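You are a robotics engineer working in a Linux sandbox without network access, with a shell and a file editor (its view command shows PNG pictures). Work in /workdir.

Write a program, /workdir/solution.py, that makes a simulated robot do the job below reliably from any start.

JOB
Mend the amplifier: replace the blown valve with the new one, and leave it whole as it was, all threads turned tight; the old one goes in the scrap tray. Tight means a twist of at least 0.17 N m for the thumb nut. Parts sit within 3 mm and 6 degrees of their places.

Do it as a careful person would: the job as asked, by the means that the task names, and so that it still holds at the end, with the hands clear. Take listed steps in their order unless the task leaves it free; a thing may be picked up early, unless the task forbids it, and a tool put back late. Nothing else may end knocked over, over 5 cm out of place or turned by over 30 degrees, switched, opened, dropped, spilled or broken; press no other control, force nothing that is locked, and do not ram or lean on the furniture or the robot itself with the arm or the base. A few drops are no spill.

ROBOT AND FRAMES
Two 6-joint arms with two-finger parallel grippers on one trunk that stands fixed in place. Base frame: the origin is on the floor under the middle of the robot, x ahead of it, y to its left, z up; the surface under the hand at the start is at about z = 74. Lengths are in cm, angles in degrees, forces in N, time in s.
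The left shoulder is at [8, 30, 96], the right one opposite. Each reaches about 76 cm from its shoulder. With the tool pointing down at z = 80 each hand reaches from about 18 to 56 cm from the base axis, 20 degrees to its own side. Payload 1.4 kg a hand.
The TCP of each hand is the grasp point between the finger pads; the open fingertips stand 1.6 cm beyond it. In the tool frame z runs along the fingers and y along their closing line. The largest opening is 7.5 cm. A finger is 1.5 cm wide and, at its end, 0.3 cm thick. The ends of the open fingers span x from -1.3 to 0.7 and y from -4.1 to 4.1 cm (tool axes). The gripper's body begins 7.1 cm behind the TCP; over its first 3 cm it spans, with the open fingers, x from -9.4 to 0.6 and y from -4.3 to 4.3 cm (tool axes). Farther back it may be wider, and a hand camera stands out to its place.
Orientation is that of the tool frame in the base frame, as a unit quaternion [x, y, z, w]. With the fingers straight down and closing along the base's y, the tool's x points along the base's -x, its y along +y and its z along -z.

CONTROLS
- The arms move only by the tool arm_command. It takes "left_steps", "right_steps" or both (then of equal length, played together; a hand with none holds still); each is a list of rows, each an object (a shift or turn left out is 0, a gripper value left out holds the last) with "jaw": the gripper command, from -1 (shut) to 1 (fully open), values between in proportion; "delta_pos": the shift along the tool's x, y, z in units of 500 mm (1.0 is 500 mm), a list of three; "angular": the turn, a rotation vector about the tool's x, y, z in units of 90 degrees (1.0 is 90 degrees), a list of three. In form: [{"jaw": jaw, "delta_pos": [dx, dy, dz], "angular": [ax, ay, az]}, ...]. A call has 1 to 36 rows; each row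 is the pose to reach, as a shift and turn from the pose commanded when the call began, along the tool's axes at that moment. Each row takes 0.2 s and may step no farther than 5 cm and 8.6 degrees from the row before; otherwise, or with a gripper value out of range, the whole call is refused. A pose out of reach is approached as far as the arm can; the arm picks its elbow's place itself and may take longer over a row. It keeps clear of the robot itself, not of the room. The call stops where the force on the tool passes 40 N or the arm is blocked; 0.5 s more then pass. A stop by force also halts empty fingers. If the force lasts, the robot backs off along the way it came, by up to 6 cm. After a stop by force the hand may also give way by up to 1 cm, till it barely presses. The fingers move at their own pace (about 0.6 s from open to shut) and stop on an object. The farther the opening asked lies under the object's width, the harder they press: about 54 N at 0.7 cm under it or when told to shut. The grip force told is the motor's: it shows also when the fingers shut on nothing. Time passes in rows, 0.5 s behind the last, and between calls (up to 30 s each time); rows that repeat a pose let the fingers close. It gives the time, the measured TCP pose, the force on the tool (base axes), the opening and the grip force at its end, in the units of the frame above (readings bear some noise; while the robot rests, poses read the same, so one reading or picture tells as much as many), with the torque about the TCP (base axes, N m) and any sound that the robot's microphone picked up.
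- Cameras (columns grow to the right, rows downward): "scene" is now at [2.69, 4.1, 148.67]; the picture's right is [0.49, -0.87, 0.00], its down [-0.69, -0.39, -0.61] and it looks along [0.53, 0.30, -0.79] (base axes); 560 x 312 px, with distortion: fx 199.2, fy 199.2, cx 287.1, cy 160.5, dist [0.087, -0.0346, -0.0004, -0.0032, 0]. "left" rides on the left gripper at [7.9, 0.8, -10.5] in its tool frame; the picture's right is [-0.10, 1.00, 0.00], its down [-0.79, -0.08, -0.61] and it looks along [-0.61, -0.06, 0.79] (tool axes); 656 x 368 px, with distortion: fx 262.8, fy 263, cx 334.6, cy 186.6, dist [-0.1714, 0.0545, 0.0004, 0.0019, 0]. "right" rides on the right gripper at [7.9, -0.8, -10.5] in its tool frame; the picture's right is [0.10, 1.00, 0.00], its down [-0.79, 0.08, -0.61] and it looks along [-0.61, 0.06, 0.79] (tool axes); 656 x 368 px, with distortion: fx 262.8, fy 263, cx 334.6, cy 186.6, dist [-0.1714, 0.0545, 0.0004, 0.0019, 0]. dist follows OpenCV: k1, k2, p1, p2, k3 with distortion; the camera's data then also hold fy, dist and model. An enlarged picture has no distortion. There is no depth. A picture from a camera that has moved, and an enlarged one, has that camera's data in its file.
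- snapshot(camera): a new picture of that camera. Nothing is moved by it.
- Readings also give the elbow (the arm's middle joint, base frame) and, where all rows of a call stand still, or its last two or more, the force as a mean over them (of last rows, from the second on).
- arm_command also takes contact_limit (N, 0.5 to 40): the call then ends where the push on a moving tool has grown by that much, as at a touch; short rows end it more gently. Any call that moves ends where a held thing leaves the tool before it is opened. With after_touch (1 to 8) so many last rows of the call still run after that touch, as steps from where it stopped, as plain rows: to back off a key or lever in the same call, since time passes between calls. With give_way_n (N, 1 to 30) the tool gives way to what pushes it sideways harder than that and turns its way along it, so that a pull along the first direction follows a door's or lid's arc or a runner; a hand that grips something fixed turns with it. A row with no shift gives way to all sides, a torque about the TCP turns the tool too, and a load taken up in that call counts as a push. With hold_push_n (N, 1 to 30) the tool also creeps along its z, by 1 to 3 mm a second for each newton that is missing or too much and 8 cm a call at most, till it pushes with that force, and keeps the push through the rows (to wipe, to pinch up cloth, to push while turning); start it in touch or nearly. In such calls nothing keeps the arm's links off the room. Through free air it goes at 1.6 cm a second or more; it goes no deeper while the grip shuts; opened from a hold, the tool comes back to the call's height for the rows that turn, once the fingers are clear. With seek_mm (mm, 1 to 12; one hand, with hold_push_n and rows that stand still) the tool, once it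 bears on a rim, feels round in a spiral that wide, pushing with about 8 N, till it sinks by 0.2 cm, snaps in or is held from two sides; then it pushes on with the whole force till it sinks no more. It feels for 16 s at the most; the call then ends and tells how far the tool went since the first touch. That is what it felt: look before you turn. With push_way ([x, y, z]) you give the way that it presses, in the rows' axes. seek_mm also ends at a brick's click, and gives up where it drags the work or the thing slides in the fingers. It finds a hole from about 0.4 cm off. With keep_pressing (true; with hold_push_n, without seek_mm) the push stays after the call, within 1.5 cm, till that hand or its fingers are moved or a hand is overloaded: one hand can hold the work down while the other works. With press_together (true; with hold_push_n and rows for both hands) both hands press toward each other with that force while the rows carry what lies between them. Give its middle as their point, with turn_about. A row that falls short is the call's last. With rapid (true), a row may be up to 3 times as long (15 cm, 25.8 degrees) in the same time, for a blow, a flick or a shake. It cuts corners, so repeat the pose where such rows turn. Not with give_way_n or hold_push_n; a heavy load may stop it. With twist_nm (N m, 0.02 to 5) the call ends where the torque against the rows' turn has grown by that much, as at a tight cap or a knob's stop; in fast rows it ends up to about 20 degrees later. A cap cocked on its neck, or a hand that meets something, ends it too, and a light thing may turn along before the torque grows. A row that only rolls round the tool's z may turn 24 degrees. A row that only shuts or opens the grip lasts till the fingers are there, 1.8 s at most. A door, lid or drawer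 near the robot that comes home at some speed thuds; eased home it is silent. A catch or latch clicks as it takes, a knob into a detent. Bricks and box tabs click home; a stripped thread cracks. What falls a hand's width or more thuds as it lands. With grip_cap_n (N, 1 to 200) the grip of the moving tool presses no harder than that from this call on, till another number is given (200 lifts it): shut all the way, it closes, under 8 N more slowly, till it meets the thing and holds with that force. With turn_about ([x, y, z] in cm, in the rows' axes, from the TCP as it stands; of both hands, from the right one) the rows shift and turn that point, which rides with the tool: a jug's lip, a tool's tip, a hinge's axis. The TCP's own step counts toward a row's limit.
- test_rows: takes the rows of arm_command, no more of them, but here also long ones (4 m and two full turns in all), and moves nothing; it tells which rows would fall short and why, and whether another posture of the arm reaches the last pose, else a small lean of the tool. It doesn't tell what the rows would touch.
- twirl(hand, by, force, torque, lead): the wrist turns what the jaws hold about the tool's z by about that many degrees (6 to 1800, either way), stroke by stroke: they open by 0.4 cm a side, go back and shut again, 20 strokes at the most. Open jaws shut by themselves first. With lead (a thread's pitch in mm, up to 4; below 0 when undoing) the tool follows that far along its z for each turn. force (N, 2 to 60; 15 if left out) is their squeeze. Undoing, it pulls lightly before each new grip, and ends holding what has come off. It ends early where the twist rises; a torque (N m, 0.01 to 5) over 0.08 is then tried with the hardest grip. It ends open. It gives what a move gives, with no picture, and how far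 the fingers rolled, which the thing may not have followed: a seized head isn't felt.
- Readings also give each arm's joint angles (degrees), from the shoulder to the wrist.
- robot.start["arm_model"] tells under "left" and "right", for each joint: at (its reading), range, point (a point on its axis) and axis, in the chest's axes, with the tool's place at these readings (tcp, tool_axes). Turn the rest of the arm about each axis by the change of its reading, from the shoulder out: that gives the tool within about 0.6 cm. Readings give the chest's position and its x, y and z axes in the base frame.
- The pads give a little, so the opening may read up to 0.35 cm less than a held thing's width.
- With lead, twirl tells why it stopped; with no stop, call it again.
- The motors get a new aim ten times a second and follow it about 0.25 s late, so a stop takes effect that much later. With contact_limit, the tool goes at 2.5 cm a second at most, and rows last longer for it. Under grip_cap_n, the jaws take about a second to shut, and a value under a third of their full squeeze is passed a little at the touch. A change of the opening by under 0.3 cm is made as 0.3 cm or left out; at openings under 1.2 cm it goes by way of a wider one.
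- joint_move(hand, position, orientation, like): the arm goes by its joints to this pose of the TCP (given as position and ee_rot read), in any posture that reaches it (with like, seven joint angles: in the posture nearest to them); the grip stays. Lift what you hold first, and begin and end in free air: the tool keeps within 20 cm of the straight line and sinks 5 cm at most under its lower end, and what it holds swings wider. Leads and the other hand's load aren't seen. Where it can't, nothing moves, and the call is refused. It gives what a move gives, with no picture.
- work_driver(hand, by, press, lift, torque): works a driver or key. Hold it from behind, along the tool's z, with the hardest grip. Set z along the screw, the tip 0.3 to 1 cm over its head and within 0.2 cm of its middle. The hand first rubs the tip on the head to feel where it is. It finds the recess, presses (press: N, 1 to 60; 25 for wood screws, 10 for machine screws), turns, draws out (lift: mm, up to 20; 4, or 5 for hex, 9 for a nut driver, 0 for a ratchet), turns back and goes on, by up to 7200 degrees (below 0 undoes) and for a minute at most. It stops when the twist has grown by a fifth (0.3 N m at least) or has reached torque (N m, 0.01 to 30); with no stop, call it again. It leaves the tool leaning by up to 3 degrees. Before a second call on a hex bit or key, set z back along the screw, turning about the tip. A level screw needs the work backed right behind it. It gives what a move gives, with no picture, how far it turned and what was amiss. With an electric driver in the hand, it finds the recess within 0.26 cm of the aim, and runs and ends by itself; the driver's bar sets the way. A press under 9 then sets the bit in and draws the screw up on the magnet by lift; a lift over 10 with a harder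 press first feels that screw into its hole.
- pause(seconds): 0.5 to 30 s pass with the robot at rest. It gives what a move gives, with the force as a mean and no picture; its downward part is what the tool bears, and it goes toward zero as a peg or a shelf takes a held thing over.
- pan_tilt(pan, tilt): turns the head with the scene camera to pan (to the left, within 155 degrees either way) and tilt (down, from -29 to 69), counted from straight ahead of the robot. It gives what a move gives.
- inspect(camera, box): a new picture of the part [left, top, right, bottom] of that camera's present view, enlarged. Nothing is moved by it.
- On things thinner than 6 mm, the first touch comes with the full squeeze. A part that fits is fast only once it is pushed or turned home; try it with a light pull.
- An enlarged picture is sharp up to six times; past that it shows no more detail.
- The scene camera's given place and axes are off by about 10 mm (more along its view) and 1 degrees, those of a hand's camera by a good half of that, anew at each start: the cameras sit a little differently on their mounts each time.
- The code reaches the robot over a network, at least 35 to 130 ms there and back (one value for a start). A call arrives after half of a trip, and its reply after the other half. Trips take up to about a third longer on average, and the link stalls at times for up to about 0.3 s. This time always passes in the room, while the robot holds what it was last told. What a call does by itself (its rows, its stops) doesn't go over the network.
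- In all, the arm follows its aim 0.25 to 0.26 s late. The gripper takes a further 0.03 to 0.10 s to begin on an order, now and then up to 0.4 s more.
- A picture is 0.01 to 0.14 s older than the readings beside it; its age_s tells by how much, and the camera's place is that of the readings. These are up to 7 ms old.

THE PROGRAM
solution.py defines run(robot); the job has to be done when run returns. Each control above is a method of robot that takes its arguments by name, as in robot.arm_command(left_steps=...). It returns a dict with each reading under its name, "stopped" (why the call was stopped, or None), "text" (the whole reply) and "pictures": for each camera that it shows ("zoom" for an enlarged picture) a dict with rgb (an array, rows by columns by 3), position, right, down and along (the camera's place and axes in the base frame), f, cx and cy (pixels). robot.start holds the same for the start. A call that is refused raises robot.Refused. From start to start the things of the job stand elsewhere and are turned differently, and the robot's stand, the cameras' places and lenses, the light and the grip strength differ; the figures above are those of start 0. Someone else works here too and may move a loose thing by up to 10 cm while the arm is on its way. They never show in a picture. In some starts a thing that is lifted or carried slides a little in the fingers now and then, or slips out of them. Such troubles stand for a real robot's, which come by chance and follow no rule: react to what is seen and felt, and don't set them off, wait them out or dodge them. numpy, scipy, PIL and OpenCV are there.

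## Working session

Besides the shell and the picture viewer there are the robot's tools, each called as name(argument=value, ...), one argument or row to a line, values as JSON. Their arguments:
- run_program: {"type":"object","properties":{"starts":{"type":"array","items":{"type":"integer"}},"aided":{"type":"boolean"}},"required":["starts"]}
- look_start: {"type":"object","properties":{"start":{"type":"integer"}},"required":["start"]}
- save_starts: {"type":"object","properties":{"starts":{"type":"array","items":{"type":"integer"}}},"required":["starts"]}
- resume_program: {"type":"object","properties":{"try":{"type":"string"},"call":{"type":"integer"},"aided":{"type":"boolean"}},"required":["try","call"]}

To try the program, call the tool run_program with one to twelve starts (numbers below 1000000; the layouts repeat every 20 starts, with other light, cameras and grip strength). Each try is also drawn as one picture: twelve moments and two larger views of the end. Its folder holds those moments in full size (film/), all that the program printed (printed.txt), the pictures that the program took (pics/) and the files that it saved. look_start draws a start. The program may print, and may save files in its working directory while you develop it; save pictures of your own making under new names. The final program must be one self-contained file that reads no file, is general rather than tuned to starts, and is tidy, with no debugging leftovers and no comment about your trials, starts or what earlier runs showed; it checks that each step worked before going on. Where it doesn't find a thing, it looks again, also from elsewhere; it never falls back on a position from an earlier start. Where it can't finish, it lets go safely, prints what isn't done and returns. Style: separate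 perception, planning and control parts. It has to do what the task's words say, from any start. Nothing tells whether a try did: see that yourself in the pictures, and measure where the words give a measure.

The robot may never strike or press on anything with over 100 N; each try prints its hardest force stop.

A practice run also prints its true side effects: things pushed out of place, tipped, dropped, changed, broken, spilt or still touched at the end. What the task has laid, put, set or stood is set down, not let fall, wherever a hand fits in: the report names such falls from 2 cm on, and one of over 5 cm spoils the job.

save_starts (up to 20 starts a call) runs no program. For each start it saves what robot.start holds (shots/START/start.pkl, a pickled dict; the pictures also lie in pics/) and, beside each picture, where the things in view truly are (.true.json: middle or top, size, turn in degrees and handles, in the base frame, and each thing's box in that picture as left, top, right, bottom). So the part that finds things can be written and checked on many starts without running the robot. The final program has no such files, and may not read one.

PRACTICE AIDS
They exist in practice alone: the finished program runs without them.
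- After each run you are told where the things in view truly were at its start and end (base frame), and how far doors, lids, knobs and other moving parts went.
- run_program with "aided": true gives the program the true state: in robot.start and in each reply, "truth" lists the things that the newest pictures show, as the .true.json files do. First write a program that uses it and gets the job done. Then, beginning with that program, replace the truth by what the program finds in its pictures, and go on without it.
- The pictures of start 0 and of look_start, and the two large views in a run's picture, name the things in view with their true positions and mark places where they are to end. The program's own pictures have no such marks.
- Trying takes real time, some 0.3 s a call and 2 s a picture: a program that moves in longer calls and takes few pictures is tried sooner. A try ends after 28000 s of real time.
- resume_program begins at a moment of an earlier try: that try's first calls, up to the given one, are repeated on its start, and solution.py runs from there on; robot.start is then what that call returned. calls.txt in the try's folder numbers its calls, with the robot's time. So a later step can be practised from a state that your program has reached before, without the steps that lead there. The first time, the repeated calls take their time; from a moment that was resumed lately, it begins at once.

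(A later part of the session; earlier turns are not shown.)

```bash
cd /workdir/dev; sed -n 1,440p p8_skills.py
```

```text
# =============================================================================
# Control: moving about and looking
# =============================================================================

def required(plan, purpose):
    if plan is None:
        raise Trouble(f"found no way to {purpose}")
    return plan


class Lookout:
    """Moves the arms through free air and keeps the world up to date from pictures."""

    def __init__(self, rig):
        self.rig, self.arms, self.calibration = rig, rig.arms, rig.calibration
        self.world = World(rig.calibration, rig.arms)
        self.planner = Planner(self.world)

    def travel(self, arm, goal, opening=None, room=2.4):
        path = self.planner.route(arm, goal, max(arm.opening, opening or 0), room)
        arm.droop = np.zeros(6)
        arm.follow(required(path, f"move the {arm.hand} hand there"), step=2.4 if self.world.load(arm) else 4.8,
                   opening=opening)

    def rest(self, arm, room=3.5):
        if gap(arm.pose, self.planner.rest_pose(arm.hand))[0] > 4:
            self.travel(arm, self.planner.rest_pose(arm.hand), room=room)

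    def rest_arms(self):
        for arm in self.arms.values():
            self.rest(arm)

    def engage(self, hand):
        """A hand's arm, with the other arm out of its way."""
        self.rest(self.arms[other_hand(hand)])
        return self.arms[hand]

    def picture_of(self, camera, thing, pose=None, margin=8):
        corners = corners_of(self.world.shape(thing))
        return self.rig.picture(camera, apply(thing.pose if pose is None else pose, corners), margin)

    def measure_mount(self, arm):
        """Find where a hand's camera sits from how it sees the fingers at different openings."""
        fit, good = None, 0
        for opening in (7.5, 3.0, 5.0, 4.0):
            if abs(arm.opening - opening) > 0.3:
                arm.play([arm.aim] * 2, opening)
            view = self.rig.picture(arm.hand, apply(arm.pose, [(1, -6, -4), (1, 6, -4), (0, 0, 3)]))
            latest = self.world.fit_fingers(view, fit)
            if latest.support > 0.6:
                fit, good = latest, good + 1
            if good == 2:
                break
        if fit:
            self.calibration.mount[arm.hand] = inverse(fit.pose) @ CAMERA_MOUNT[arm.hand]

    def calibrate(self, arm):
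        """Learn an arm's errors by looking at the amplifier from several sides."""
        target, good = apply(self.world.chassis.pose, (0, 2, 11)), 0
        for tool in self.planner.viewpoints(arm.hand, target, (24, 30, 37, 45), 6, 6):
            self.travel(arm, tool, Arm.OPEN, room=5.5)
            view = self.picture_of(arm.hand, self.world.chassis)
            if self.world.observe_amplifier(view):
                good += 1
            elif self.world.relearn_arm(view):
                good = 1
            if good == 3:
                return
        if not good:
            raise Trouble(f"the {arm.hand} hand's camera does not find the amplifier")

    def sight_amplifier(self, camera):
        return self.world.observe_amplifier(self.picture_of(camera, self.world.chassis))

    def need_amplifier(self, arm):
        """Look at the amplifier from a hand, and from the head if that fails."""
        view = self.picture_of(arm.hand, self.world.chassis)
        if not self.world.observe_amplifier(view):
            if not self.sight_amplifier("scene"):
                raise Trouble("the amplifier is not where it was")
            self.world.relearn_arm(view)

    def sight(self, thing, *cameras):
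        """Correct the place of a thing on the table, or look for it if someone has moved it."""
        likely = None
        for camera in cameras:
            fit = self.world.fit_resting(self.picture_of(camera, thing, margin=25), thing, thing.pose, 0.6, 4)
            if fit.amount > 25 and fit.support > thing.sure:
                thing.put(fit.pose)
                return
            if fit.amount > 25 and fit.support > 0.52 and np.linalg.norm(thing.middle(fit.pose) - thing.middle()) < 1.2:
                likely = fit
        thing.lose()
        self.find_in(self.rig.picture(cameras[0]), thing)
        if likely and not thing.known:
            thing.put(likely.pose)
        if not thing.known:
            raise Trouble(f"the {thing.name} is not where it was")

    def seems_moved(self, camera, thing):
        """Whether a picture speaks against the place of a thing on the table."""
        fit = self.world.fit_resting(self.picture_of(camera, thing, margin=25), thing, thing.pose, 0.6, 4)
        return fit.amount > 25 and (fit.support < 0.45 or np.linalg.norm(thing.middle(fit.pose) - thing.middle()) > 0.6)

    def sight_load(self, arm, thing):
        """Correct where a thing sits in the hand."""
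        view = self.picture_of(arm.hand, thing, margin=25)
        fit = self.world.fit_gripped(view, thing, 0.25, 2.5)
        if fit.support < 0.75:
            wide = self.world.fit_gripped(view, thing, 0.8, 12)
            fit = wide if wide.support > fit.support + 0.1 else fit
        if fit.support > 0.5:
            thing.put(fit.pose, arm)

    def nearest_free_arms(self, target):
        arms = [arm for arm in self.arms.values() if self.world.load(arm) is None]
        return sorted(arms, key=lambda arm: np.linalg.norm(target - arm_base(arm.hand)))

    def hand_views(self, target, distances, room, count):
        """Bring a camera to some places from which it sees a point. Yields its hand at each."""
        places = ((arm, tool) for arm in self.nearest_free_arms(target)
                  for tool in self.planner.viewpoints(arm.hand, target, distances, room, min(count, 2)))
        for arm, tool in itertools.islice(places, count):
            self.travel(self.engage(arm.hand), tool, Arm.OPEN, room=room - 0.8)
            yield arm.hand

    def outlooks(self):
        """Views of the table: from the head, then from the hands, around the amplifier first."""
        yield self.rig.overview(0.0)
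        self.rest_arms()
        for pan in (25.0, -25.0):
            yield self.rig.overview(pan)
        if self.world.chassis.known:
            around = apply(self.world.chassis.pose, [(0, 14, 0), (-15, 4, 0), (15, 4, 0)])
            for target in [*around, *np.column_stack(combinations((40, 65), (0, 25, -25), TABLE))]:
                for hand in self.hand_views(target, (32, 38, 45), 5, 1):
                    yield self.rig.picture(hand)

    def find_near(self, camera, thing, guess):
        """Find out whether, and how, a thing lies near a pose."""
        view, amplifier = self.picture_of(camera, thing, guess, margin=14), thing is self.world.chassis
        pose = self.world.recognise(view, thing, guess, 2.5)
        thing.known = False
        if pose is not None and amplifier:
            self.calibration.place_amplifier(pose)
            thing.known = self.world.observe_amplifier(view)
        elif pose is not None:
            thing.found_at(pose)
            if len(thing.slopes) > 1 and np.linalg.norm(thing.middle() - view.pose[:3, 3]) > 36:
                self.look_closely(thing)

    def look_closely(self, thing):
        """Check with a hand's camera on a small thing that was made out from afar."""
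        for hand in self.hand_views(thing.middle(), (20, 25, 31), 3.2, 3):
            self.find_near(hand, thing, thing.pose)
            if thing.known:
                return
        thing.lose()

    def find_on_seat(self, camera, part):
        """Find out whether a part that was last near its seat sits there, or has stuck over it."""
        world = self.world
        if part.seat is None or part.offset is None or not world.chassis.known:
            return
        seat = world.chassis.pose @ part.seat
        if np.linalg.norm((part.pose - seat)[:2, 3]) > 4:
            return
        fit = world.fit_seated(self.picture_of(camera, part, seat, 20), part)
        if fit.support < 0.7 or fit.amount < 20:
            part.lose()
        elif not world.near_seat(part, fit.pose, 1.0 if part in world.nuts else 0.6):
            part.put(fit.pose)
        elif not world.fitted(part):
            part.put(seat, world.chassis)

    def find_in(self, view, thing):
        """Look at the likeliest places in a view for a lost thing."""
        self.find_on_seat(view.camera, thing)
        for guess in [] if thing.known else self.world.guesses(view, thing):
            self.find_near(view.camera, thing, guess)
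            if thing.known:
                return

    def survey(self, needed, optional=()):
        """Find the things that are lost, and map the table."""
        for number, view in enumerate(self.outlooks()):
            if number == 0 and self.world.chassis.known:
                self.world.chassis.known = self.sight_amplifier("scene")
            for thing in [*needed, *optional] if number == 0 else needed:
                if not thing.known:
                    self.find_in(self.rig.place_view(view), thing)
            if all(thing.known for thing in needed):
                self.rest_arms()
                self.world.map_table(self.rig.overview(0.0))
                return
        raise Trouble("cannot find the " + " and the ".join(thing.name for thing in needed if not thing.known))

    def locate(self, thing):
        """See to it that a loose thing is known, and lies level with what bears it."""
        if thing.carrier is None:
            if not thing.known:
                self.survey([self.world.chassis, thing])
            thing.put(raised(thing.pose, thing.floor(thing.pose) - thing.bottom(thing.pose)))


# =============================================================================
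# Control: handling the parts
# =============================================================================

class Fitting:
    """A gripped part on its way down to its seat. `aside` and heights count from that seat."""

    def __init__(self, arm, chassis, part, pose):
        self.arm, self.chassis, self.part, self.handling = arm, chassis, part, part.handling
        self.seat = inverse(chassis.pose) @ pose
        self.aside, self.guided = np.zeros(2), False

    def tool(self, height, offset=(0, 0), spin=0.0):
        return (self.chassis.pose @ shift(*(self.aside + offset), height) @ self.seat @ turn_z(spin)
                @ inverse(self.part.offset))

    def place(self):
        x, y, height = (inverse(self.chassis.pose) @ self.part.pose)[:3, 3] - self.seat[:3, 3]
        return np.array([x, y]), height

    def go(self, height, step):
        """Aim for a height. Returns whether the part gets down to it."""
        self.arm.move(self.tool(height), step=step, rest=1)
        return self.place()[1] < height + 0.6

    def line_up(self, height):
        """Come to a height from above, so that the joints trail as they will farther down."""
        for _ in range(3):
            self.go(height + (0.5 if self.guided else 1.3), 0.7)
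            if self.guided:
                return
            if self.go(height, 0.45):
                self.arm.trim(self.tool(height), 0.6)
            if np.linalg.norm(self.place()[0] - self.aside) < self.handling.capture:
                return

    def wiggle(self, height, size, phase=0):
        """Slide and turn the part to and fro across its place while it bears down lightly."""
        angles, spin = np.radians(144 * np.arange(10) + 50 * phase), (5 if self.guided else 3) * size
        tools = [self.tool(height, size * np.array([np.cos(angle), np.sin(angle)]), spin * ((n + phase) % 3 - 1))
                 for n, angle in enumerate(angles)] + [self.tool(height)]
        self.arm.follow([tool for tool in tools for _ in range(2)])

    def lower(self, goal, enough):
        """Go down in short steps toward a height, till the part is below `enough`."""
        search, misses, height = HoleSearch(self.aside, self.handling.capture), 0, self.place()[1]
        while True:
            start, height = self.place()[0], max(height - 1.4, goal)
            free = self.go(height, 0.35 if misses or height < 1.5 else 0.7)
            at, reached = self.place()
            if not self.guided and (free and goal > 0.5 or reached > self.handling.lift - 1.5):
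                self.arm.trim(self.tool(height), 0.6)
                free = True
            if not free and enough < reached < self.handling.slides and misses % 2 == 0:
                self.guided = reached < self.handling.catches[0] - 0.5
                size = min(1.0, 0.5 + 0.12 * misses) if self.guided else min(0.7, 0.35 + 0.1 * misses)
                self.wiggle(reached - (0.45 if self.guided else 0.7), size, misses // 2)
                at, settled = self.place()
                self.guided = settled < self.handling.catches[0] - 0.35
                if settled < reached - 0.35:
                    self.aside, height = at, settled
                    continue
            if reached < enough and height < goal + 0.6:
                break
            if not free:
                misses += 1
                if misses > (4 if self.handling.slides and not self.guided else 18):
                    raise Trouble(f"the {self.part.name} does not go on")
                search.missed(start, at)
                self.aside, height = search.best(), reached + 0.4
                self.line_up(height)
        if np.linalg.norm(at) > 0.85:
            raise Trouble(f"the {self.part.name} has slid off its place")
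        if misses:
            self.aside, self.guided = at, True


class Hands(Lookout):
    """Grasps, carries, sets down and mates parts."""

    def aim_from_above(self, arm, thing, grasp, planned):
        """Look at a thing from over it. Returns the tool's pose for a grasp, unless that is far from the plan."""
        tool = thing.pose @ grasp
        for _ in range(2):
            before, hover = tool, arm.pose
            if self.world.fitted(thing):
                self.need_amplifier(arm)
            else:
                self.sight(thing, arm.hand)
            tool = thing.pose @ grasp
            if ((np.array(gap(planned, tool)) > (1.6, 7)).any() or gap(hover, arm.pose)[0] > 2
                    or self.calibration.margin(arm.hand, tool) < 1.5):
                return None
            if gap(before, tool)[0] < 0.5:
                break
            arm.move(backed_off(tool, HOVER - 1), step=1)
        return tool

    def pinch(self, arm, thing, planned, opening):
        """Close a hand on a thing at a tool pose. Returns False if that has to be planned anew."""
        grasp = inverse(thing.pose) @ planned
        self.travel(self.engage(arm.hand), backed_off(planned, HOVER), opening)
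        for trusted in (self.world.fitted(thing), True):
            tool = self.aim_from_above(arm, thing, grasp, planned)
            if tool is None:
                return False
            arm.move(backed_off(tool, 2.5), step=1.2)
            arm.settle(backed_off(tool, 2.5), PINCH, 0.2, 1.5, tries=2)
            if trusted or not self.seems_moved(arm.hand, thing):
                break
            arm.move(backed_off(tool, HOVER), step=1.2)
        arm.move(tool, step=0.8)
        if gap(arm.pose, tool)[0] > 0.9:
            raise Trouble(f"something keeps the fingers from the {thing.name}")
        arm.settle(tool, PINCH, 0.1, 1.0, tries=3)
        arm.close(thing.handling.force)
        return True

    def grasp(self, thing, hold, pose):
        """Take hold of a thing, at a pose that differs from its own by a spin at most."""
        arm, handling = self.arms[hold.hand], thing.handling
        tool = pose @ handling.grasps[hold.grasp]
        thing.put(pose, thing.carrier)
        if not self.pinch(arm, thing, tool, self.planner.opening(arm.hand, thing, tool)):
            return False
        if not arm.grips(handling.width):
            raise Trouble(f"the fingers missed the {thing.name}")
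        thing.grasp = hold.grasp
        return True

    def roll_nearer(self, valve, rake):
        """Lay shut fingers on a valve and draw them back. It rolls along half as far as they go."""
        arm, planned = self.engage(rake.hand), rake.tool
        self.travel(arm, raised(planned, HOVER), 0)
        self.sight(valve, arm.hand)
        rake = self.planner.rake(valve)
        if rake is None or (np.array(gap(planned, rake.tool)) > (3.5, 25)).any():
            return
        arm.move(raised(rake.tool, 1.5), step=0.8)
        arm.settle(raised(rake.tool, 1.5), FINGERTIP, 0.3, 3, tries=2)
        arm.droop += arm.give(rake.tool, apply(rake.tool, FINGERTIP), 2.0)
        arm.move(rake.tool, step=0.4, rest=2)
        start = apply(arm.pose, FINGERTIP)
        beyond = min((start - valve.middle()) @ rake.out, 3.0)
        arm.move(shift(-2 * max(beyond - 0.3, 0) * rake.out) @ rake.tool, step=0.25, rest=2)
        valve.put(shift((apply(arm.pose, FINGERTIP) - start) @ rake.out / 2 * rake.out) @ valve.pose)
        arm.droop = np.zeros(6)
        arm.move(raised(arm.pose, HOVER), step=0.6)
        self.sight(valve, arm.hand)

    def rescue(self, thing):
        """Take a thing just as it lies, or as it sits in the hand, and leave it handier."""
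        plan = self.planner.rescue(thing)
        if thing.handling is VALVE_HANDLING and thing.carrier is None and (plan is None or plan[0].cost > 68):
            rake = self.planner.rake(thing)
            if rake:
                self.roll_nearer(thing, rake)
                return
        rescue, pose = required(plan, f"get at the {thing.name}")
        arm, height = self.arms[rescue.hand], clearing(self.world, thing)
        if thing.carrier is None:
            if not self.pinch(arm, thing, rescue.tool, rescue.opening):
                return
            if not arm.grips(thing.handling.width + 0.3, 0.8):
                raise Trouble(f"the fingers missed the {thing.name}")
            thing.put(arm.pose @ inverse(rescue.grasp), arm)
            thing.grasp, thing.bias, arm.droop = None, np.eye(4), np.zeros(6)
            self.raise_clear(arm, thing, arm.pose, height)
        self.travel(arm, raised(pose @ inverse(thing.offset), HOVER))
        self.sight_load(arm, thing)
        self.set_down(arm, thing, raised(pose, TABLE + 0.3 - thing.bottom(pose)))
        if len(thing.slopes) > 1:
            self.look_closely(thing)
        if not thing.known:
            raise Trouble(f"the {thing.name} has rolled away")

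    def learn_bias(self, arm, part):
        """A gripped part on its seat is at a known place, which shows how its fit errs."""
        part.bias = np.eye(4)
        if self.sight_amplifier(arm.hand):
            fit = self.world.fit_gripped(self.picture_of(arm.hand, part, margin=25), part, 0.25, 2.5)
            if fit.support > 0.6 and np.linalg.norm(part.middle(fit.pose) - part.middle()) < 0.6:
                part.bias = inverse(arm.pose) @ fit.pose @ inverse(part.pose) @ arm.pose

    def take_over(self, arm, thing, pose=None):
        """Note that a thing now rides with a hand, whose pads have centred and squared it."""
        grasp = shift(-PINCH) @ inverse(thing.handling.grasps[thing.grasp])
        slip = shift(-PINCH) @ inverse(arm.pose) @ (thing.pose if pose is None else pose) @ inverse(grasp)
        x, _, z, _, swing, _ = to_twist(slip)
        thing.put(arm.pose @ shift(PINCH) @ from_twist([x, 0, z, 0, swing, 0]) @ grasp, arm)

    def raise_clear(self, arm, thing, tool, height):
        """Raise a gripped thing in stages to a height over a tool pose. If it sticks, leave it."""
        for rise in (*np.arange(2.5, height - 1, 3), height):
            arm.move(raised(tool, max(rise, arm.pose[2, 3] - tool[2, 3])), step=1.2 if rise > 3 else 0.6)
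            if arm.pose[2, 3] < tool[2, 3] + rise - 3:
                arm.move(tool, step=0.6)
                self.release(arm, thing)
                thing.lose()
                raise Trouble(f"the {thing.name} sticks")
        arm.settle(raised(tool, height), PINCH, 0.8, 5, tries=1)

    def lift(self, arm, thing):
        """Take a gripped thing straight up off the table or the amplifier."""
        tool, height = arm.pose, clearing(self.world, thing)
        arm.droop = np.zeros(6)
        if thing.handling.snaps and self.world.near_seat(thing, thing.pose, 2):
            for rise in (1.2, 2.0, 2.8, 3.6):
                arm.move(raised(tool, rise), step=0.4, rest=1)
                if arm.pose[2, 3] > tool[2, 3] + 0.4 + 0.3 * rise:
                    break
            else:
                arm.relax()
                raise Trouble(f"the {thing.name} does not come out")
        self.take_over(arm, thing, arm.pose @ inverse(tool) @ thing.pose)
        self.raise_clear(arm, thing, tool, height)
        if not arm.grips(thing.handling.width):
            raise Trouble(f"the {thing.name} did not come along")

    def hand_over(self, valve, giving, taking):
        giver, taker = self.arms[giving.hand], self.arms[taking.hand]
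        grasp, back = VALVE_HANDLING.grasps[taking.grasp], shift(0, 0, -HandOvers.BACK)
        self.sight_load(giver, valve)
        pose, spin = required(self.planner.hand_over(valve, giving, taking), f"pass the {valve.name} across")
        self.travel(giver, pose @ inverse(valve.offset))
        self.travel(taker, valve.pose @ spin @ grasp @ back, VALVE_HANDLING.opening + 0.4)
        view = self.picture_of(taker.hand, valve, margin=30)
        doubt = self.calibration.camera_doubt(view) + spread(shift(valve.middle()), 0.35, 2)
        fit = fit_body([view], valve.pose, valve.solids, doubt, self.world.surroundings(view, valve), spacing=5)
        pose = (fit.pose if fit.support > 0.6 else valve.pose) @ spin
        taker.move(pose @ grasp @ shift(0, 0, -3), step=1.2)
        taker.settle(pose @ grasp @ shift(0, 0, -3), PINCH, 0.15, 1.5, tries=2)
        taker.move(pose @ grasp, step=0.8)
```

```bash
cd /workdir/dev; sed -n 441,870p p8_skills.py
```

```text
        taker.settle(pose @ grasp, PINCH, 0.12, 1.5, tries=2)
        taker.close(VALVE_HANDLING.force)
        if not taker.grips(VALVE_HANDLING.width):
            raise Trouble(f"the {taker.hand} hand missed the {valve.name}")
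        valve.grasp, valve.bias = taking.grasp, np.eye(4)
        self.take_over(taker, valve, pose)
        giver.open(VALVE_HANDLING.opening)
        giver.move(giver.pose @ back, step=1.2)
        if not taker.grips(VALVE_HANDLING.width):
            raise Trouble(f"the {valve.name} slipped")

    def bring(self, thing, place, liked=None):
        """Get a thing into a hand that can put it at a place. Returns that arm and the pose."""
        for _ in range(16):
            self.locate(thing)
            usual = thing.carrier not in self.arms.values() or thing.grasp is not None
            plan = self.planner.transfer(thing, place(), liked=liked) if usual else None
            if plan is None and not self.world.fitted(thing):
                self.rescue(thing)
                continue
            arm = self.arms[required(plan, f"move the {thing.name}").holds[0].hand]
            if thing.carrier is arm and len(plan.holds) == 1:
                return self.engage(arm.hand), plan.end
            if thing.carrier is arm:
                self.hand_over(thing, *plan.holds[:2])
            elif self.grasp(thing, plan.holds[0], plan.start):
                if self.world.fitted(thing):
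                    self.learn_bias(arm, thing)
                self.lift(arm, thing)
        raise Trouble(f"cannot get the {thing.name} in hand")

    def release(self, arm, thing, carrier=None):
        """Let go of a thing where it stands and raise the hand clear of it."""
        arm.relax()
        thing.put(thing.pose, carrier)
        arm.open(thing.handling.opening)
        arm.move(backed_off(arm.pose, HOVER), step=1.2)

    def set_down(self, arm, thing, pose):
        """Lower a thing from just above its place till it is borne, and let go."""
        tool = pose @ inverse(thing.offset)
        arm.move(raised(tool, 1.2), step=1.2)
        lag = arm.pose[2, 3] - tool[2, 3] - 1.2
        if lag > 0.9:
            raise Trouble(f"something lies where the {thing.name} was to go")
        for depth in (0.55, 1.1, 1.7, 2.3):
            arm.move(raised(tool, -depth - lag), step=0.4, rest=1)
            if arm.pose[2, 3] - tool[2, 3] + depth > 0.35:
                self.release(arm, thing)
                thing.come_to_rest()
                return
        raise Trouble(f"nothing bears the {thing.name}")

    def mate(self, arm, part, pose, bottom=0.0):
        """Feel a part down onto its seat, or to `bottom` above it. The hand keeps its grip."""
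        handling, fitting = part.handling, Fitting(arm, self.world.chassis, part, pose)
        self.travel(arm, fitting.tool(handling.lift))
        self.need_amplifier(arm)
        self.sight_load(arm, part)
        arm.move(fitting.tool(handling.lift), step=1)
        for catch, following in zip((None, *handling.catches), (*handling.catches, None)):
            if following is None:
                fitting.lower(bottom - 0.6, (bottom + catch) / 2)
                break
            fitting.lower(following + 0.4, following + 1.0)
            if not fitting.guided and (catch is None or catch - following > 5):
                self.sight_amplifier(arm.hand)
                fitting.line_up(following + 0.4)
        if handling.slides:
            fitting.wiggle(bottom - 0.6, 0.3)
        arm.relax()
        part.put(self.world.chassis.pose @ shift(0, 0, bottom) @ fitting.seat, self.world.chassis)

    def press_home(self, arm, part):
        """Push a gripped part down till it snaps in, or at least withstands a light pull."""
        tool, foot, self.rig.sounds = arm.pose, part.pose[:3, 3], ""
        arm.close(40)
        for force in (12, 21, 27, 32, 36):
            arm.push(tool, foot, force)
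            if "snap" in self.rig.sounds:
                break
        arm.push(tool, foot, 0)
        if "snap" not in self.rig.sounds:
            tool = arm.pose
            arm.push(tool, foot, -5)
            risen = arm.pose[2, 3] - tool[2, 3]
            arm.push(tool, foot, 3)
            if risen > 0.3:
                raise Trouble(f"the {part.name} did not snap in")

    def check_seated(self, arm, part):
        """See that a part sits on its seat."""
        self.need_amplifier(arm)
        fit = self.world.fit_seated(self.picture_of(arm.hand, part, margin=20), part)
        if fit.support < 0.5 or not self.world.near_seat(part, fit.pose, 0.6):
            part.lose()
            raise Trouble(f"the {part.name} does not sit right")


# =============================================================================
# Control: turning a thumb nut
# =============================================================================

class Wrench:
    """A hand at a thumb nut. Spins count counter-clockwise, in the nut's seat frame."""

    PITCH, FREE = 0.1, 0.6
    FIRM, TIGHT = 200, 0.3

    def __init__(self, arm, chassis, nut, grasp, low, high):
        self.arm, self.chassis, self.nut = arm, chassis, nut
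        self.handling = nut.handling
        self.grasp, self.low, self.high = self.handling.grasps[grasp], low, high
        self.middle = self.spin = (low + high) / 2
        self.height = 0.0

    def nut_pose(self, spin=None):
        return self.chassis.pose @ self.nut.seat @ shift(0, 0, self.height) @ turn_z(self.spin if spin is None else spin)

    def tool(self):
        return self.nut_pose() @ self.grasp

    def advance(self, spin, threaded):
        self.height = np.clip(self.height + threaded * self.PITCH * (spin - self.spin) / 360, 0, self.FREE)
        self.spin = spin

    def sweep(self, end, threaded, pull=0.0, step=24):
        """Motor poses for a turn to a spin, following the thread or not."""
        aims, count = [], max(1, int(np.ceil(abs(end - self.spin) / step)))
        for spin in np.linspace(self.spin, end, count + 1)[1:]:
            self.advance(spin, threaded)
            aims.append(self.arm.aim_for(raised(self.tool(), pull)))
        return aims

    def wind_back(self, spin):
        """Open the fingers and turn them to a spin."""
        self.arm.open(self.handling.opening - 0.1)
        self.arm.droop /= 2
        self.arm.play(self.sweep(spin, False), rapid=True)
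        self.arm.settle(self.tool(), PINCH, 0.15, 3.0, tries=1)
        self.arm.settle(self.tool(), PINCH, 0.4, 5.0, tries=3)

    def stroke(self, end, force, pull=0.0, step=24, **options):
        """Grip the nut and turn it toward a spin. Returns the number of turns, and whether it got there."""
        arm, start = self.arm, self.spin
        aims = [arm.aim] * 2 + self.sweep(end, True, pull, step)
        free = arm.play(aims, 0, rapid=True, grip_cap_n=force, **options)
        if not free:
            x_axis = (inverse(self.nut_pose((start + end) / 2)) @ arm.pose @ inverse(self.grasp))[:3, 0]
            self.advance((start + end) / 2 + bearing(x_axis), True)
        self.nut.put(self.nut_pose(), self.chassis)
        if not arm.grips(self.handling.width):
            raise Trouble("the fingers lost the thumb nut")
        return abs(self.spin - start) / 360, free

    def comes_off(self):
        """Pull lightly, and take the nut away if it follows."""
        self.arm.move(raised(self.tool(), 2.0), step=0.5, rest=1)
        if self.arm.pose[2, 3] < self.tool()[2, 3] + 0.9:
            self.arm.move(raised(self.tool(), 0.2), step=0.5)
            return False
        self.arm.play(self.sweep(self.middle, False, pull=2.2), rapid=True)
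        self.arm.move(raised(self.tool(), HOVER), step=1.2)
        self.nut.put(self.arm.pose @ inverse(self.grasp), self.arm)
        return True

    def is_tight(self):
        """Whether a short, slow turn from a fresh and firm grip meets the twist of a tight nut."""
        self.wind_back(min(self.middle + 36, self.high))
        self.arm.play(self.sweep(self.spin - 6, False))
        self.arm.close(self.FIRM)
        return not self.stroke(max(self.spin - 60, self.low), self.FIRM, step=6, twist_nm=self.TIGHT)[1]


# =============================================================================
# The job
# =============================================================================

@dataclass
class Step:
    """An action on a thing. The job goes on after a step that is not vital has failed."""

    label: str
    action: object
    thing: Thing = None
    vital: bool = True


class Repair(Hands):
    """The steps of the job. Each goes on from whatever state its thing is in."""

    def __init__(self, rig):
        super().__init__(rig)
        self.holds = {}

    def steps(self):
        world = self.world
        yield Step("finding the parts", self.prepare)
        for part in world.covers:
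            yield Step(f"taking off the {part.name}", self.take_off, part)
            yield Step(f"picking up the {part.name}", self.stand_up, part, vital=part not in world.nuts)
        for nut in world.nuts:
            yield Step("picking up the thumb nut", self.stand_up, nut, vital=False)
        yield Step("scrapping the blown valve", self.scrap, world.old_valve)
        for part in (world.new_valve, world.shield, world.bar, world.cage):
            yield Step(f"fitting the {part.name}", self.fit_part, part)
        for nut in sorted(world.nuts[::-1], key=lambda one: not one.known):
            yield Step("tightening a thumb nut", self.fit_nut, nut)
        yield Step("checking the amplifier", self.finish)

    def wake(self):
        """Raise the hands from wherever they start, and move them out of the head's view."""
        for arm in self.arms.values():
            rises = np.arange(0, 12.1, 2)
            arm.move(raised(arm.pose, rises[self.calibration.margin(arm.hand, raised(arm.pose, rises)) > 0].max(initial=0)))
            self.measure_mount(arm)
            self.rest(arm)

    def prepare(self, _):
        world = self.world
        self.wake()
        self.survey([world.chassis])
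        for arm in self.arms.values():
            self.calibrate(self.engage(arm.hand))
        self.rest_arms()
        self.survey([world.chassis, world.tray, world.new_valve], [world.stand])
        self.planner.choose_cage_handling()
        self.planner.allot_spots()

    def wrench_for(self, nut, hold=None):
        hold, low, high = required(self.planner.strokes(nut, hold), "turn the thumb nut")
        wrench = Wrench(self.arms[hold.hand], self.world.chassis, nut, hold.grasp, low, high)
        if self.world.fitted(nut):
            wrench.height = nut.offset[2, 3] - nut.seat[2, 3]
            if not any(self.grasp(nut, hold, wrench.nut_pose()) for _ in range(2)):
                raise Trouble("the amplifier has moved")
        return wrench

    def unscrew(self, nut):
        wrench = self.wrench_for(nut)
        arm, turns = wrench.arm, wrench.height / wrench.PITCH
        if turns == 0:
            self.learn_bias(arm, nut)
        for count in itertools.count():
            if count:
                wrench.wind_back(wrench.low)
            if count % 5 == 1:
                self.sight_amplifier(arm.hand)
            last = turns + (wrench.high - wrench.spin) / 360 > 5.7
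            turns += wrench.stroke(wrench.high, wrench.FIRM if count < 2 else 30, pull=0.7 * last)[0]
            if last and wrench.comes_off():
                return
            if turns > 12:
                raise Trouble("the thumb nut does not come off")

    def take_off(self, part):
        if part.carrier is None:
            return
        if part in self.world.nuts and self.world.fitted(part):
            self.unscrew(part)
        if part not in self.planner.spots or self.planner.transfer(part, self.planner.spot(part)) is None:
            self.planner.allot_spots()
        arm, pose = self.bring(part, lambda: required(self.planner.spot(part), f"put the {part.name} aside"))
        self.holds[part] = Hold(arm.hand, part.grasp)
        self.travel(arm, raised(pose @ inverse(part.offset), HOVER))
        self.sight_load(arm, part)
        self.set_down(arm, part, pose)
        self.sight(part, arm.hand)

    def stand_up(self, part):
        """See to it that a part that may have fallen stands upright on the table."""
        for _ in range(7):
            self.locate(part)
            if part.carrier is None and part.stands_on_table():
                return
            if self.world.fitted(part):
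                self.take_off(part)
            else:
                self.rescue(part)
        raise Trouble(f"the {part.name} does not stand up")

    def scrap(self, valve):
        tray = self.world.tray
        self.locate(tray)
        for _ in range(3):
            arm, pose = self.bring(valve, self.planner.in_tray)
            in_tray, before = inverse(tray.pose) @ pose, tray.pose
            self.travel(arm, raised(pose @ inverse(valve.offset), HOVER))
            self.sight_load(arm, valve)
            self.sight(tray, arm.hand, "scene")
            if (np.array(gap(before, tray.pose)) < (1.5, 8)).all():
                break
        else:
            raise Trouble("the scrap tray does not stay in its place")
        self.set_down(arm, valve, tray.pose @ in_tray)
        self.rest(arm)
        if not self.world.tray_is_filled(self.picture_of("scene", tray)):
            valve.lose()
            raise Trouble("the blown valve is not in the tray")
        self.world.things.remove(valve)

    def fit_part(self, part):
        handling, arm = part.handling, None
        if not self.world.fitted(part):
            place = self.planner.socket if part is self.world.new_valve else lambda: self.planner.seat(part)
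            arm, pose = self.bring(part, place, self.holds.get(part))
            self.mate(arm, part, pose)
            if handling.snaps and angle_between(arm.pose[:3, 2], -UP) > 33:
                self.release(arm, part, self.world.chassis)
                arm = None
        if handling.snaps:
            while arm is None:
                hold, pose = required(self.planner.pressing(part), f"press the {part.name} home")
                arm = self.arms[hold.hand] if self.grasp(part, hold, pose) else None
            self.press_home(arm, part)
        if arm:
            self.release(arm, part, self.world.chassis)
            self.check_seated(arm, part)

    def screw_down(self, wrench):
        """Turn a nut till it is tight. Returns False if it jams early or never gets there."""
        left = wrench.height / wrench.PITCH - wrench.stroke(wrench.low, 15, pull=-0.25, twist_nm=0.3)[0]
        for count in range(70):
            wrench.wind_back(wrench.high)
            if count % 5 == 0:
                self.sight_amplifier(wrench.arm.hand)
            turns, free = wrench.stroke(wrench.low, 30, pull=-0.25, twist_nm=0.15)
            left -= turns
            if not free and all(wrench.is_tight() for _ in range(3)):
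                return left < 2
            if left < -5:
                break
        return False

    def fit_nut(self, nut):
        if self.world.fitted(nut):
            wrench = self.wrench_for(nut)
        else:
            arm, _ = self.bring(nut, lambda: self.planner.seat(nut), self.holds.get(nut))
            wrench = self.wrench_for(nut, Hold(arm.hand, nut.grasp))
            self.mate(arm, nut, wrench.nut_pose(), wrench.FREE)
            wrench.height = wrench.FREE
        tight = self.screw_down(wrench)
        self.release(wrench.arm, nut, self.world.chassis)
        if not tight:
            self.unscrew(nut)
            raise Trouble("the thumb nut did not run down its thread")
        nut.offset = nut.seat

    def finish(self, _):
        self.rest_arms()
        self.rig.overview(0.0)
        if not self.sight_amplifier("scene"):
            raise Trouble("the amplifier does not look as it did")

    def back_off(self):
        """Note what has slipped, open the hands that carry nothing, and get them into free air."""
        self.rig.call("pause", seconds=1.0)
        for arm in self.arms.values():
            thing = self.world.load(arm)
            if thing and not arm.grips(thing.handling.width, 1.1):
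                thing.lose()
            if self.world.load(arm) is None and arm.reading("gripper_force") > 4:
                with suppress(Trouble):
                    arm.relax()
                arm.open(min(Arm.OPEN, max(arm.opening + 1.3, 3.5)))
        for arm in sorted(self.arms.values(), key=lambda one: self.world.load(one) is not None):
            arm.move(self.planner.way_out(arm), step=1.0)
            if self.world.load(arm) is None:
                self.rest(arm)

    def recover(self, thing):
        """After a trouble, look at everything afresh."""
        self.back_off()
        world = self.world
        if thing and not thing.known:
            self.rig.overview(0.0)
            self.find_on_seat("scene", thing)
        lost = [one for one in world.things if not one.known and one.carrier is None and one is not world.stand]
        self.survey([world.chassis], lost)
        if thing and world.fitted(thing):
            self.find_on_seat("scene", thing)
        self.planner.choose_cage_handling()
        self.planner.spots.clear()

    def give_up(self):
        """Put down what is in the hands, if there is a way, and move them clear."""
        for action in (self.back_off, self.put_down, self.back_off):
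            try:
                action()
            except Trouble as trouble:
                print(f"While letting go: {trouble}.")

    def put_down(self):
        for arm in self.arms.values():
            thing = self.world.load(arm)
            if thing in self.world.covers:
                self.take_off(thing)
            elif thing:
                self.scrap(thing)

    def attempt(self, step):
        for count in range(6 if step.vital else 3):
            try:
                if count:
                    self.recover(step.thing)
                step.action(step.thing)
                return True
            except Trouble as trouble:
                print(f"While {step.label}: {trouble}.")
        self.give_up()
        return False

    def run(self):
        """Returns the labels of the steps that are not done."""
        steps = self.steps()
        for step in steps:
            if not self.attempt(step) and step.vital:
                return [one.label for one in (step, *steps) if one.vital]
        return []


def run(robot):
    undone = Repair(Rig(robot)).run()
    print("Not done: " + "; ".join(undone) + "." if undone else "The amplifier is mended.")
```

```bash
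cd /workdir/dev; cat p6_world.py; sed -n 180,215p p2_fit.py
```

```text
# =============================================================================
# Perception: the things of the job and where they are
# =============================================================================

PINCH, FINGERTIP = np.array([-0.1, 0.0, 0.9]), np.array([0.1, 0.0, 1.45])


def standing(period):
    """The ways to stand for a thing that looks the same after turning by `period`."""
    return turn_z(np.arange(0, period, 15.0))


def lying(middle, height, tilt):
    """The ways to lie for a round thing, with its middle over the origin."""
    return standing(360) @ shift(0, 0, height) @ turn_y(tilt) @ shift(0, 0, -middle)


def fit_outline(view, likeness, solids, poses, reach, loyalty=0.0):
    """Slide a small body level, by `reach` at most, till pixels of its colour fill its outline and no more.

    Of several poses, the first is kept unless another has more support by `loyalty`.
    """
    cell, half, middle = 0.06, 3.3, apply(poses[0], bounding_ball(solids)[0])
    pattern, ground = (view.project(table_grid(middle, size, cell, middle[2]))[0] for size in (half, half + reach))
    seen, fits = sample(likeness, ground), []
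    for pose in poses:
        outline = view.outline(pose, solids)
        inside = sample(outline, pattern) > 0.5
        ring = ndimage.binary_dilation(inside, iterations=7) & ~inside
        template = inside / max(inside.sum(), 1) - ring / max(ring.sum(), 1)
        scores = cv2.matchTemplate(seen, np.float32(template), cv2.TM_CCORR)
        slide = cell * (np.array(np.unravel_index(scores.argmax(), scores.shape)) - len(scores) // 2)
        fits.append(Fit(shift(*slide, 0) @ pose, support=scores.max(), amount=np.sqrt(outline.sum())))
    return max(fits, key=lambda fit: fit.support + loyalty * (fit is fits[0]))


def face_shades(view, pose, radii):
    """Brightness along circles on the face of a nut that a view shows, and how squarely it shows the top."""
    facing, angles = unit(apply(inverse(pose), view.pose[:3, 3]))[2], np.linspace(0, 2 * np.pi, 48, endpoint=False)
    x, y = np.outer(radii, np.cos(angles)), np.outer(radii, np.sin(angles))
    pixels, depth = view.project(apply(pose, np.dstack([x, y, 0 * x + NUT_HEIGHT * (facing > 0)])))
    return np.log(view.colours(pixels, round(max(0.7, 0.02 * view.f / depth.mean()), 1)).mean(-1) + 20), facing


def hole_contrast(view, pose):
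    """How well the rim of a nut's hole shows where a pose has it."""
    (inner, outer, face), _ = face_shades(view, pose, (0.24, 0.44, 0.6))
    return np.median(np.abs(inner - outer) - np.abs(outer - face))


def right_way_round(view, pose):
    """A nut's pose, turned over if need be. The face that shows is plain unless it bears the collar."""
    over, radii = shift(0, 0, NUT_HEIGHT + COLLAR) @ turn_y(180), np.linspace(0.42, 0.98, 15)
    facing = face_shades(view, pose, radii)[1]
    if abs(facing) < 0.42:
        return pose
    top_shown = pose if facing > 0 else pose @ over
    shade = face_shades(view, top_shown, radii)[0]
    roughness = np.abs(shade[4:] + shade[:-4] - 2 * shade[2:-2]).max(0).mean()
    return top_shown if roughness < 0.15 else top_shown @ over


class Thing:
    """A thing of the job. It stands at `offset` from its carrier, or else in the base frame.

    It looks the same after a spin by `period`. `seat` is its place on the amplifier, `grasp` the
    number of its latest grasp among those of its `handling`, and `bias` the error, in the tool's
    frame, of its fit when it is in a hand. A fit with more support than `sure` leaves no doubt.
    """

    def __init__(self, name, solids, period, attitudes=None, seat=None, bulk=None, sure=0.62):
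        self.name, self.solids, self.seat, self.sure = name, solids, seat, sure
        self.attitudes = standing(period) if attitudes is None else attitudes
        self.spins = turn_z(np.arange(0, 360, period))
        self.bulk, self.balls = bulk or solids, cover(solids)
        self.slopes = np.unique(np.rint(angle_between(self.attitudes[:, :3, 2], UP)))
        self.known, self.carrier, self.offset = False, None, None
        self.handling, self.grasp, self.bias = None, None, np.eye(4)

    @property
    def pose(self):
        return self.offset if self.carrier is None else self.carrier.pose @ self.offset

    def middle(self, pose=None):
        return apply(self.pose if pose is None else pose, bounding_ball(self.solids)[0])

    def bottom(self, pose):
        return apply(pose, corners_of(self.solids))[:, 2].min()

    def floor(self, pose):
        """The height of what bears it."""
        return self.bottom(pose) if self.bottom(pose) > TABLE + 1.5 else TABLE

    def ways_to_rest(self):
        """Its attitudes, in groups of the same slope."""
        return [self.attitudes[np.abs(angle_between(self.attitudes[:, :3, 2], UP) - slope) < 1] for slope in self.slopes]

    def stands_on_table(self):
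        return self.known and self.pose[2, 2] > 0.9 and self.floor(self.pose) == TABLE

    def lies_askew(self, pose):
        """Whether it leans on something, or has come to rest above the table."""
        return np.abs(self.slopes - angle_between(pose[:3, 2], UP)).min() > 8 or self.floor(pose) > TABLE

    def shown_in(self, view):
        return view.without_glare() if self.solids is NUT else view

    def put(self, pose, carrier=None):
        self.known, self.carrier = True, carrier
        self.offset = pose if carrier is None else inverse(carrier.pose) @ pose

    def found_at(self, pose):
        """Take the pose, among those that look alike, that is turned least from the last one."""
        poses = pose @ self.spins
        alike = [1] if self.offset is None else np.einsum("nij,ij->n", poses[:, :3, :3], self.pose[:3, :3])
        self.put(poses[np.argmax(alike)])

    def come_to_rest(self):
        """Tip into the nearest of the ways to rest on a table."""
        axis, middle = self.pose[:3, 2], self.middle()
        tips = self.slopes - angle_between(axis, UP)
        tip = turn(np.radians(tips[np.abs(tips).argmin()]) * unit(np.cross(UP, axis)))
        self.put(shift(middle) @ tip @ shift(-middle) @ self.pose)

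    def lose(self):
        self.put(self.pose)
        self.known = False


class World:
    """What is believed about the table, and how pictures correct it."""

    def __init__(self, calibration, arms):
        self.calibration, self.arms, self.table = calibration, arms, TableMap()
        self.uncluttered = self.table.explained
        socket, valve_attitudes = shift(0, 0, DECK + 0.1), lying(4, 1.5, 92)
        nut_attitudes = np.vstack([standing(1), lying(0.7, NUT_RADIUS, 90), [shift(0, 0, NUT_HEIGHT) @ turn_y(180)]])
        shield_attitudes = np.vstack([standing(1), lying(4.4, 2.04, 90)])
        self.chassis = Thing("amplifier", CHASSIS, 360)
        self.nuts = [Thing("thumb nut", NUT, 5, nut_attitudes, shift(x, 0, DECK + CAGE_HEIGHT))
                     for x in (-STUD_X, STUD_X)]
        self.cage = Thing("guard cage", CAGE, 180, seat=shift(0, 0, DECK), bulk=CAGE_BULK)
        self.bar = Thing("keeper bar", BAR, 180, seat=shift(0, 0, DECK + SHIELD_HEIGHT), sure=0.7)
        self.shield = Thing("valve shield", SHIELD, 5, shield_attitudes, shift(0, 0, DECK))
        self.old_valve = Thing("blown valve", valve_solids("brown"), 5, valve_attitudes, socket, sure=0.73)
        self.new_valve = Thing("new valve", valve_solids("black"), 5, valve_attitudes, socket, sure=0.73)
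        self.tray = Thing("scrap tray", TRAY, 180, bulk=TRAY_BULK)
        self.stand = Thing("valve stand", STAND, 180)
        self.covers = [*self.nuts, self.cage, self.bar, self.shield]
        self.things = [self.chassis, *self.covers, self.old_valve, self.new_valve, self.tray, self.stand]
        self.chassis.carrier, self.chassis.offset = calibration, np.eye(4)
        for part in (*self.covers, self.old_valve):
            part.carrier, part.offset = self.chassis, part.seat

    def load(self, arm):
        return next((thing for thing in self.things if thing.carrier is arm), None)

    def fitted(self, part):
        return part.carrier is self.chassis

    def present(self):
        return [thing for thing in self.things if (self.chassis if self.fitted(thing) else thing).known]

    def shape(self, thing):
        """A thing's solids with those of the parts fitted to it."""
        return thing.solids + [solid.shifted(part.offset[:3, 3])
                               for part in self.things if part.carrier is thing for solid in part.solids]

    def arm_body(self, arm):
        return np.eye(4), [Balls(*arm_balls(arm.hand, arm.true_joints, arm.opening))]

    def own_bodies(self, view):
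        """The robot as a view shows it."""
        return [(np.eye(4), TRUNK)] + [(arm.pose, finger_solids(arm.opening)) if hand == view.camera
                                       else self.arm_body(arm) for hand, arm in self.arms.items()]

    def surroundings(self, view, thing):
        return self.own_bodies(view) + [(other.pose, other.solids) for other in self.present()
                                        if other is not thing and other.carrier is not thing]

    def map_table(self, view):
        colour, self.table = self.table.colour_in(view), TableMap()
        resting = [(thing.pose, thing.solids) for thing in self.present()]
        self.table.update(view, colour, resting, self.own_bodies(view))
        self.uncluttered = self.uncluttered | self.table.explained

    def fit_fingers(self, view, before=None):
        """Fit the fingers in their own camera's view, going on from an earlier fit."""
        view.pose = CAMERA_MOUNT[view.camera]
        pose, doubt = np.eye(4), spread(view.pose, (0.4, 0.4, 0.7), 0.4)
        if before:
            pose, doubt = before.pose, 2 * before.covariance + 0.003 * doubt
        return fit_body([view], pose, finger_solids(self.arms[view.camera].opening), doubt, spacing=4)

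    def observe_amplifier(self, view):
        """Learn from a picture of the amplifier. Returns False if it is not to be seen where it should be."""
        calibration, shape, others = self.calibration, self.shape(self.chassis), self.surroundings(view, self.chassis)
        calibration.loosen_amplifier(0.02, 0.05)
        doubt = 2 * calibration.amplifier_doubt(view) + spread(view.pose, 0.1, 0.3)
        fit = fit_body([view], calibration.amplifier, shape, doubt, others)
        if fit.support < 0.8:
            again = fit_body([view], fit.pose, shape, doubt / 4, others)
            fit = again if again.support > fit.support + 0.05 else fit
        if fit.support < 0.6 or fit.amount < 40 or calibration.surprise(view, fit)[2] > 6.5:
            return False
        calibration.learn(view, fit)
        view.pose = calibration.true_camera(view.camera, view.reported, view.joints)
        return True

    def relearn_arm(self, view):
        """Learn an arm's errors afresh, if its camera's picture shows the amplifier."""
        before = self.calibration.covariance.copy()
        self.calibration.loosen_arm(view.camera)
        if self.observe_amplifier(view):
            return True
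        self.calibration.covariance = before
        return False

    def brassiness(self, view, nut):
        """How much each pixel looks like the brass of a nut, with the other nut left out."""
        rgb = view.without_glare().blurred(1.0) / self.table.colour_in(view)
        brass = np.clip(5 * (rgb[..., 1] - rgb[..., 2]) / (rgb[..., 1] + rgb[..., 2] + 0.1) - 0.5, 0, 1)
        for other in self.present():
            if other in self.nuts and other is not nut:
                brass[view.outline(other.pose, [Cylinder(0, 0, NUT_RADIUS + 0.15, 0, NUT_HEIGHT + 0.1, "brass")])] = 0
        return brass

    def fit_resting(self, view, thing, guess, distance, angle):
        """Fit a thing that may have slid and turned on the table by about so much."""
        if thing in self.nuts and guess[2, 2] < 0.9:
            middle = thing.middle(guess)
            poses = shift(middle) @ turn_z(angle * np.r_[0:7, -6:0]) @ shift(-middle) @ guess
            return fit_outline(view, self.brassiness(view, thing), NUT, poses, 3 * distance, loyalty=0.02)
        rise, tilt = (distance, angle) if thing not in self.nuts and thing.lies_askew(guess) else (0.05, 0.3)
        freedom = spread(shift(thing.middle(guess)), (distance, distance, rise), (tilt, tilt, angle))
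        fit = fit_body([thing.shown_in(view)], guess, self.shape(thing), self.calibration.camera_doubt(view) + freedom,
                       self.surroundings(view, thing), spacing=5)
        if thing is not self.chassis:
            # The distance told by its size is about as doubtful as the height of the table.
            ray, sunk = thing.middle(fit.pose) - view.pose[:3, 3], thing.floor(guess) - thing.bottom(fit.pose)
            fit.pose = shift(0.4 * sunk * ray[2] * ray / (ray @ ray)) @ fit.pose
        return fit

    def fit_gripped(self, view, thing, distance, angle):
        """Fit a thing that may have slid and swung between the fingers by about so much."""
        tool = self.arms[view.camera].pose
        freedom = spread(tool @ shift(PINCH), (distance, 0.04, distance), (0.4, angle, 0.4))
        bias = tool @ thing.bias @ inverse(tool)
        fit = fit_body([thing.shown_in(view)], bias @ thing.pose, thing.solids, freedom,
                       self.surroundings(view, thing), spacing=5)
        fit.pose = inverse(bias) @ fit.pose
        return fit

    def fit_seated(self, view, part):
        """Fit a part that should be sitting on its seat."""
        pose = self.chassis.pose @ part.seat
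        freedom = spread(shift(part.middle(pose)), (0.12, 0.12, 0.5), (1.5, 1.5, 1.5))
        return fit_body([view], pose, part.solids, freedom, self.surroundings(view, part), spacing=5)

    def near_seat(self, part, pose, distance):
        return np.linalg.norm(part.middle(pose) - part.middle(self.chassis.pose @ part.seat)) < distance

    def tray_is_filled(self, view):
        """Whether something covers a part of the tray's floor."""
        x, y = combinations(np.linspace(-5.5, 5.5, 34), np.linspace(-4, 4, 25))
        pixels, depth = view.project(apply(self.tray.pose, np.column_stack([x, y, 0 * x + TRAY_FLOOR])))
        seen = view.contains(pixels) & (view.cast(pixels, self.own_bodies(view))[0] > depth)
        return (warmth(view.colours(pixels[None])[0][seen]) > -0.08).sum() > 20

    def resting_points(self, view, pixel):
        """Where the middle of a nut that shows at a pixel can be: over the table, or on top of something."""
        points = [view.on_plane(pixel, TABLE + 0.7)]
        for thing in self.present():
            for solid in thing.bulk:
                point = view.on_plane(pixel, apply(thing.pose, solid.corners)[:, 2].max() + 0.7)
                if solid.distance(apply(inverse(thing.pose), [point - 0.7 * UP]))[0] < 0.2:
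                    points.append(point)
        return [point for point in points if self.table.lookup(self.uncluttered & (self.table.inland > 0), point, False)]

    def nut_guesses(self, view, nut):
        """Places where a view shows a bit of brass that belongs to nothing else."""
        brass = self.brassiness(view, nut) > 0.8
        stats, pixels = cv2.connectedComponentsWithStats(brass.astype(np.uint8))[2:]
        pixels, sizes = pixels[1:], np.sqrt(stats[1:, cv2.CC_STAT_AREA]) / view.f
        hidden_from, found = view.cast(pixels, self.surroundings(view, nut))[0], []
        for pixel, size, limit in zip(pixels[sizes > 0.005], sizes[sizes > 0.005], hidden_from[sizes > 0.005]):
            for point in self.resting_points(view, pixel):
                depth = view.project(point)[1]
                if depth < limit and 0.6 < size * depth < 3.4:
                    doubt = 0.1 * np.linalg.norm(point - nut.middle()) + abs(size * depth - 2)
                    found.append((doubt, shift(point - 0.7 * UP)))
        return [pose for _, pose in sorted(found, key=lambda hit: hit[0])[:4]]

    def guesses(self, view, thing):
        """Where in a view a lost thing may be, the likeliest first."""
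        if thing in self.nuts:
            return self.nut_guesses(view, thing)
        found = scan(view, self.table, self.shape(thing), thing.attitudes, self.surroundings(view, thing), 4)
        if thing is not self.chassis and thing.offset is not None:
            found.sort(key=lambda hit: 0.003 * np.linalg.norm(thing.middle(hit[1]) - thing.middle()) - hit[0])
        return [pose for score, pose in found if score > 0.1]

    def recognise_nut(self, view, nut, guess, radius):
        brass, floor, fits = self.brassiness(view, nut), nut.floor(guess), []
        found = fit_outline(view, brass, NUT, shift(*nut.middle(guess)[:2], floor) @ nut.attitudes, radius)
        for attitudes in nut.ways_to_rest() if found.support > 0.5 else ():
            poses = shift(*nut.middle(found.pose)[:2], floor) @ np.concatenate([attitudes, turn_z(7.5) @ attitudes])
            pose = right_way_round(view, fit_outline(view, brass, NUT, poses, 1.2).pose)
            fits.append(fit_outline(view, brass, NUT, [raised(pose, floor - nut.bottom(pose))], 0.6))
        best = max(fits, key=lambda fit: fit.support + np.clip(hole_contrast(view, fit.pose), 0, 0.2), default=found)
        return best.pose if best.support > 0.6 else None

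    def recognise(self, view, thing, guess, radius):
        """The pose of a thing that a view shows within `radius` of a guess, if it does."""
        if thing in self.nuts:
            return self.recognise_nut(view, thing, guess, radius)
        near = guess[:3, 3] if thing is self.chassis else thing.middle(guess)
        others, fits = self.surroundings(view, thing), []
        for attitudes in thing.ways_to_rest():
            count = 2 if attitudes[0, 2, 2] < 0.7 else 1
            found = search(view, self.table, self.shape(thing), attitudes, near, radius, others, count)
            fits += [self.fit_resting(view, thing, guess, 0.8, 8) for score, guess in found if score > 0.15]
        best = max(fits, key=lambda fit: fit.support, default=None)
        return best.pose if best and best.support > thing.sure else None


class View:
    """A picture without distortion and the pose that its camera is believed to have."""

    def __init__(self, picture, pose=None):
        self.rgb = np.asarray(picture["rgb"], np.float32)
        self.f = float(picture["f"])
        self.centre = np.array([picture["cx"], picture["cy"]], float) - 0.5
        self.size = np.array(self.rgb.shape[1::-1])
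        self.reported = camera_pose(picture)
        self.pose = self.reported if pose is None else pose
        self.table_colour, self._blurred = None, {}

    def blurred(self, sigma):
        if sigma not in self._blurred:
            self._blurred[sigma] = cv2.GaussianBlur(self.rgb, (0, 0), sigma)
        return self._blurred[sigma]

    def without_glare(self):
        """The same view, with what is blinding white painted as brass."""
        dulled = copy.copy(self)
        glare = np.clip((self.rgb[..., 1:2] - 180) / 25, 0, 1) * np.clip((self.rgb[..., :1] - 198) / 20, 0, 1)
        dulled.rgb, dulled._blurred = self.rgb + glare * (1.3 * np.float32(COLOURS["brass"]) - self.rgb), {}
        return dulled

    def project(self, points):
        """Pixels and depths of base-frame points."""
        local = apply(inverse(self.pose), points)
        depth = local[..., 2]
        return self.centre + self.f * local[..., :2] / np.maximum(depth, 0.1)[..., None], depth

    def rays(self, pixels):
        """Base-frame directions through pixels, each of depth 1."""
        flat = (np.asarray(pixels, float) - self.centre) / self.f
        return np.concatenate([flat, np.ones_like(flat[..., :1])], -1) @ self.pose[:3, :3].T
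```

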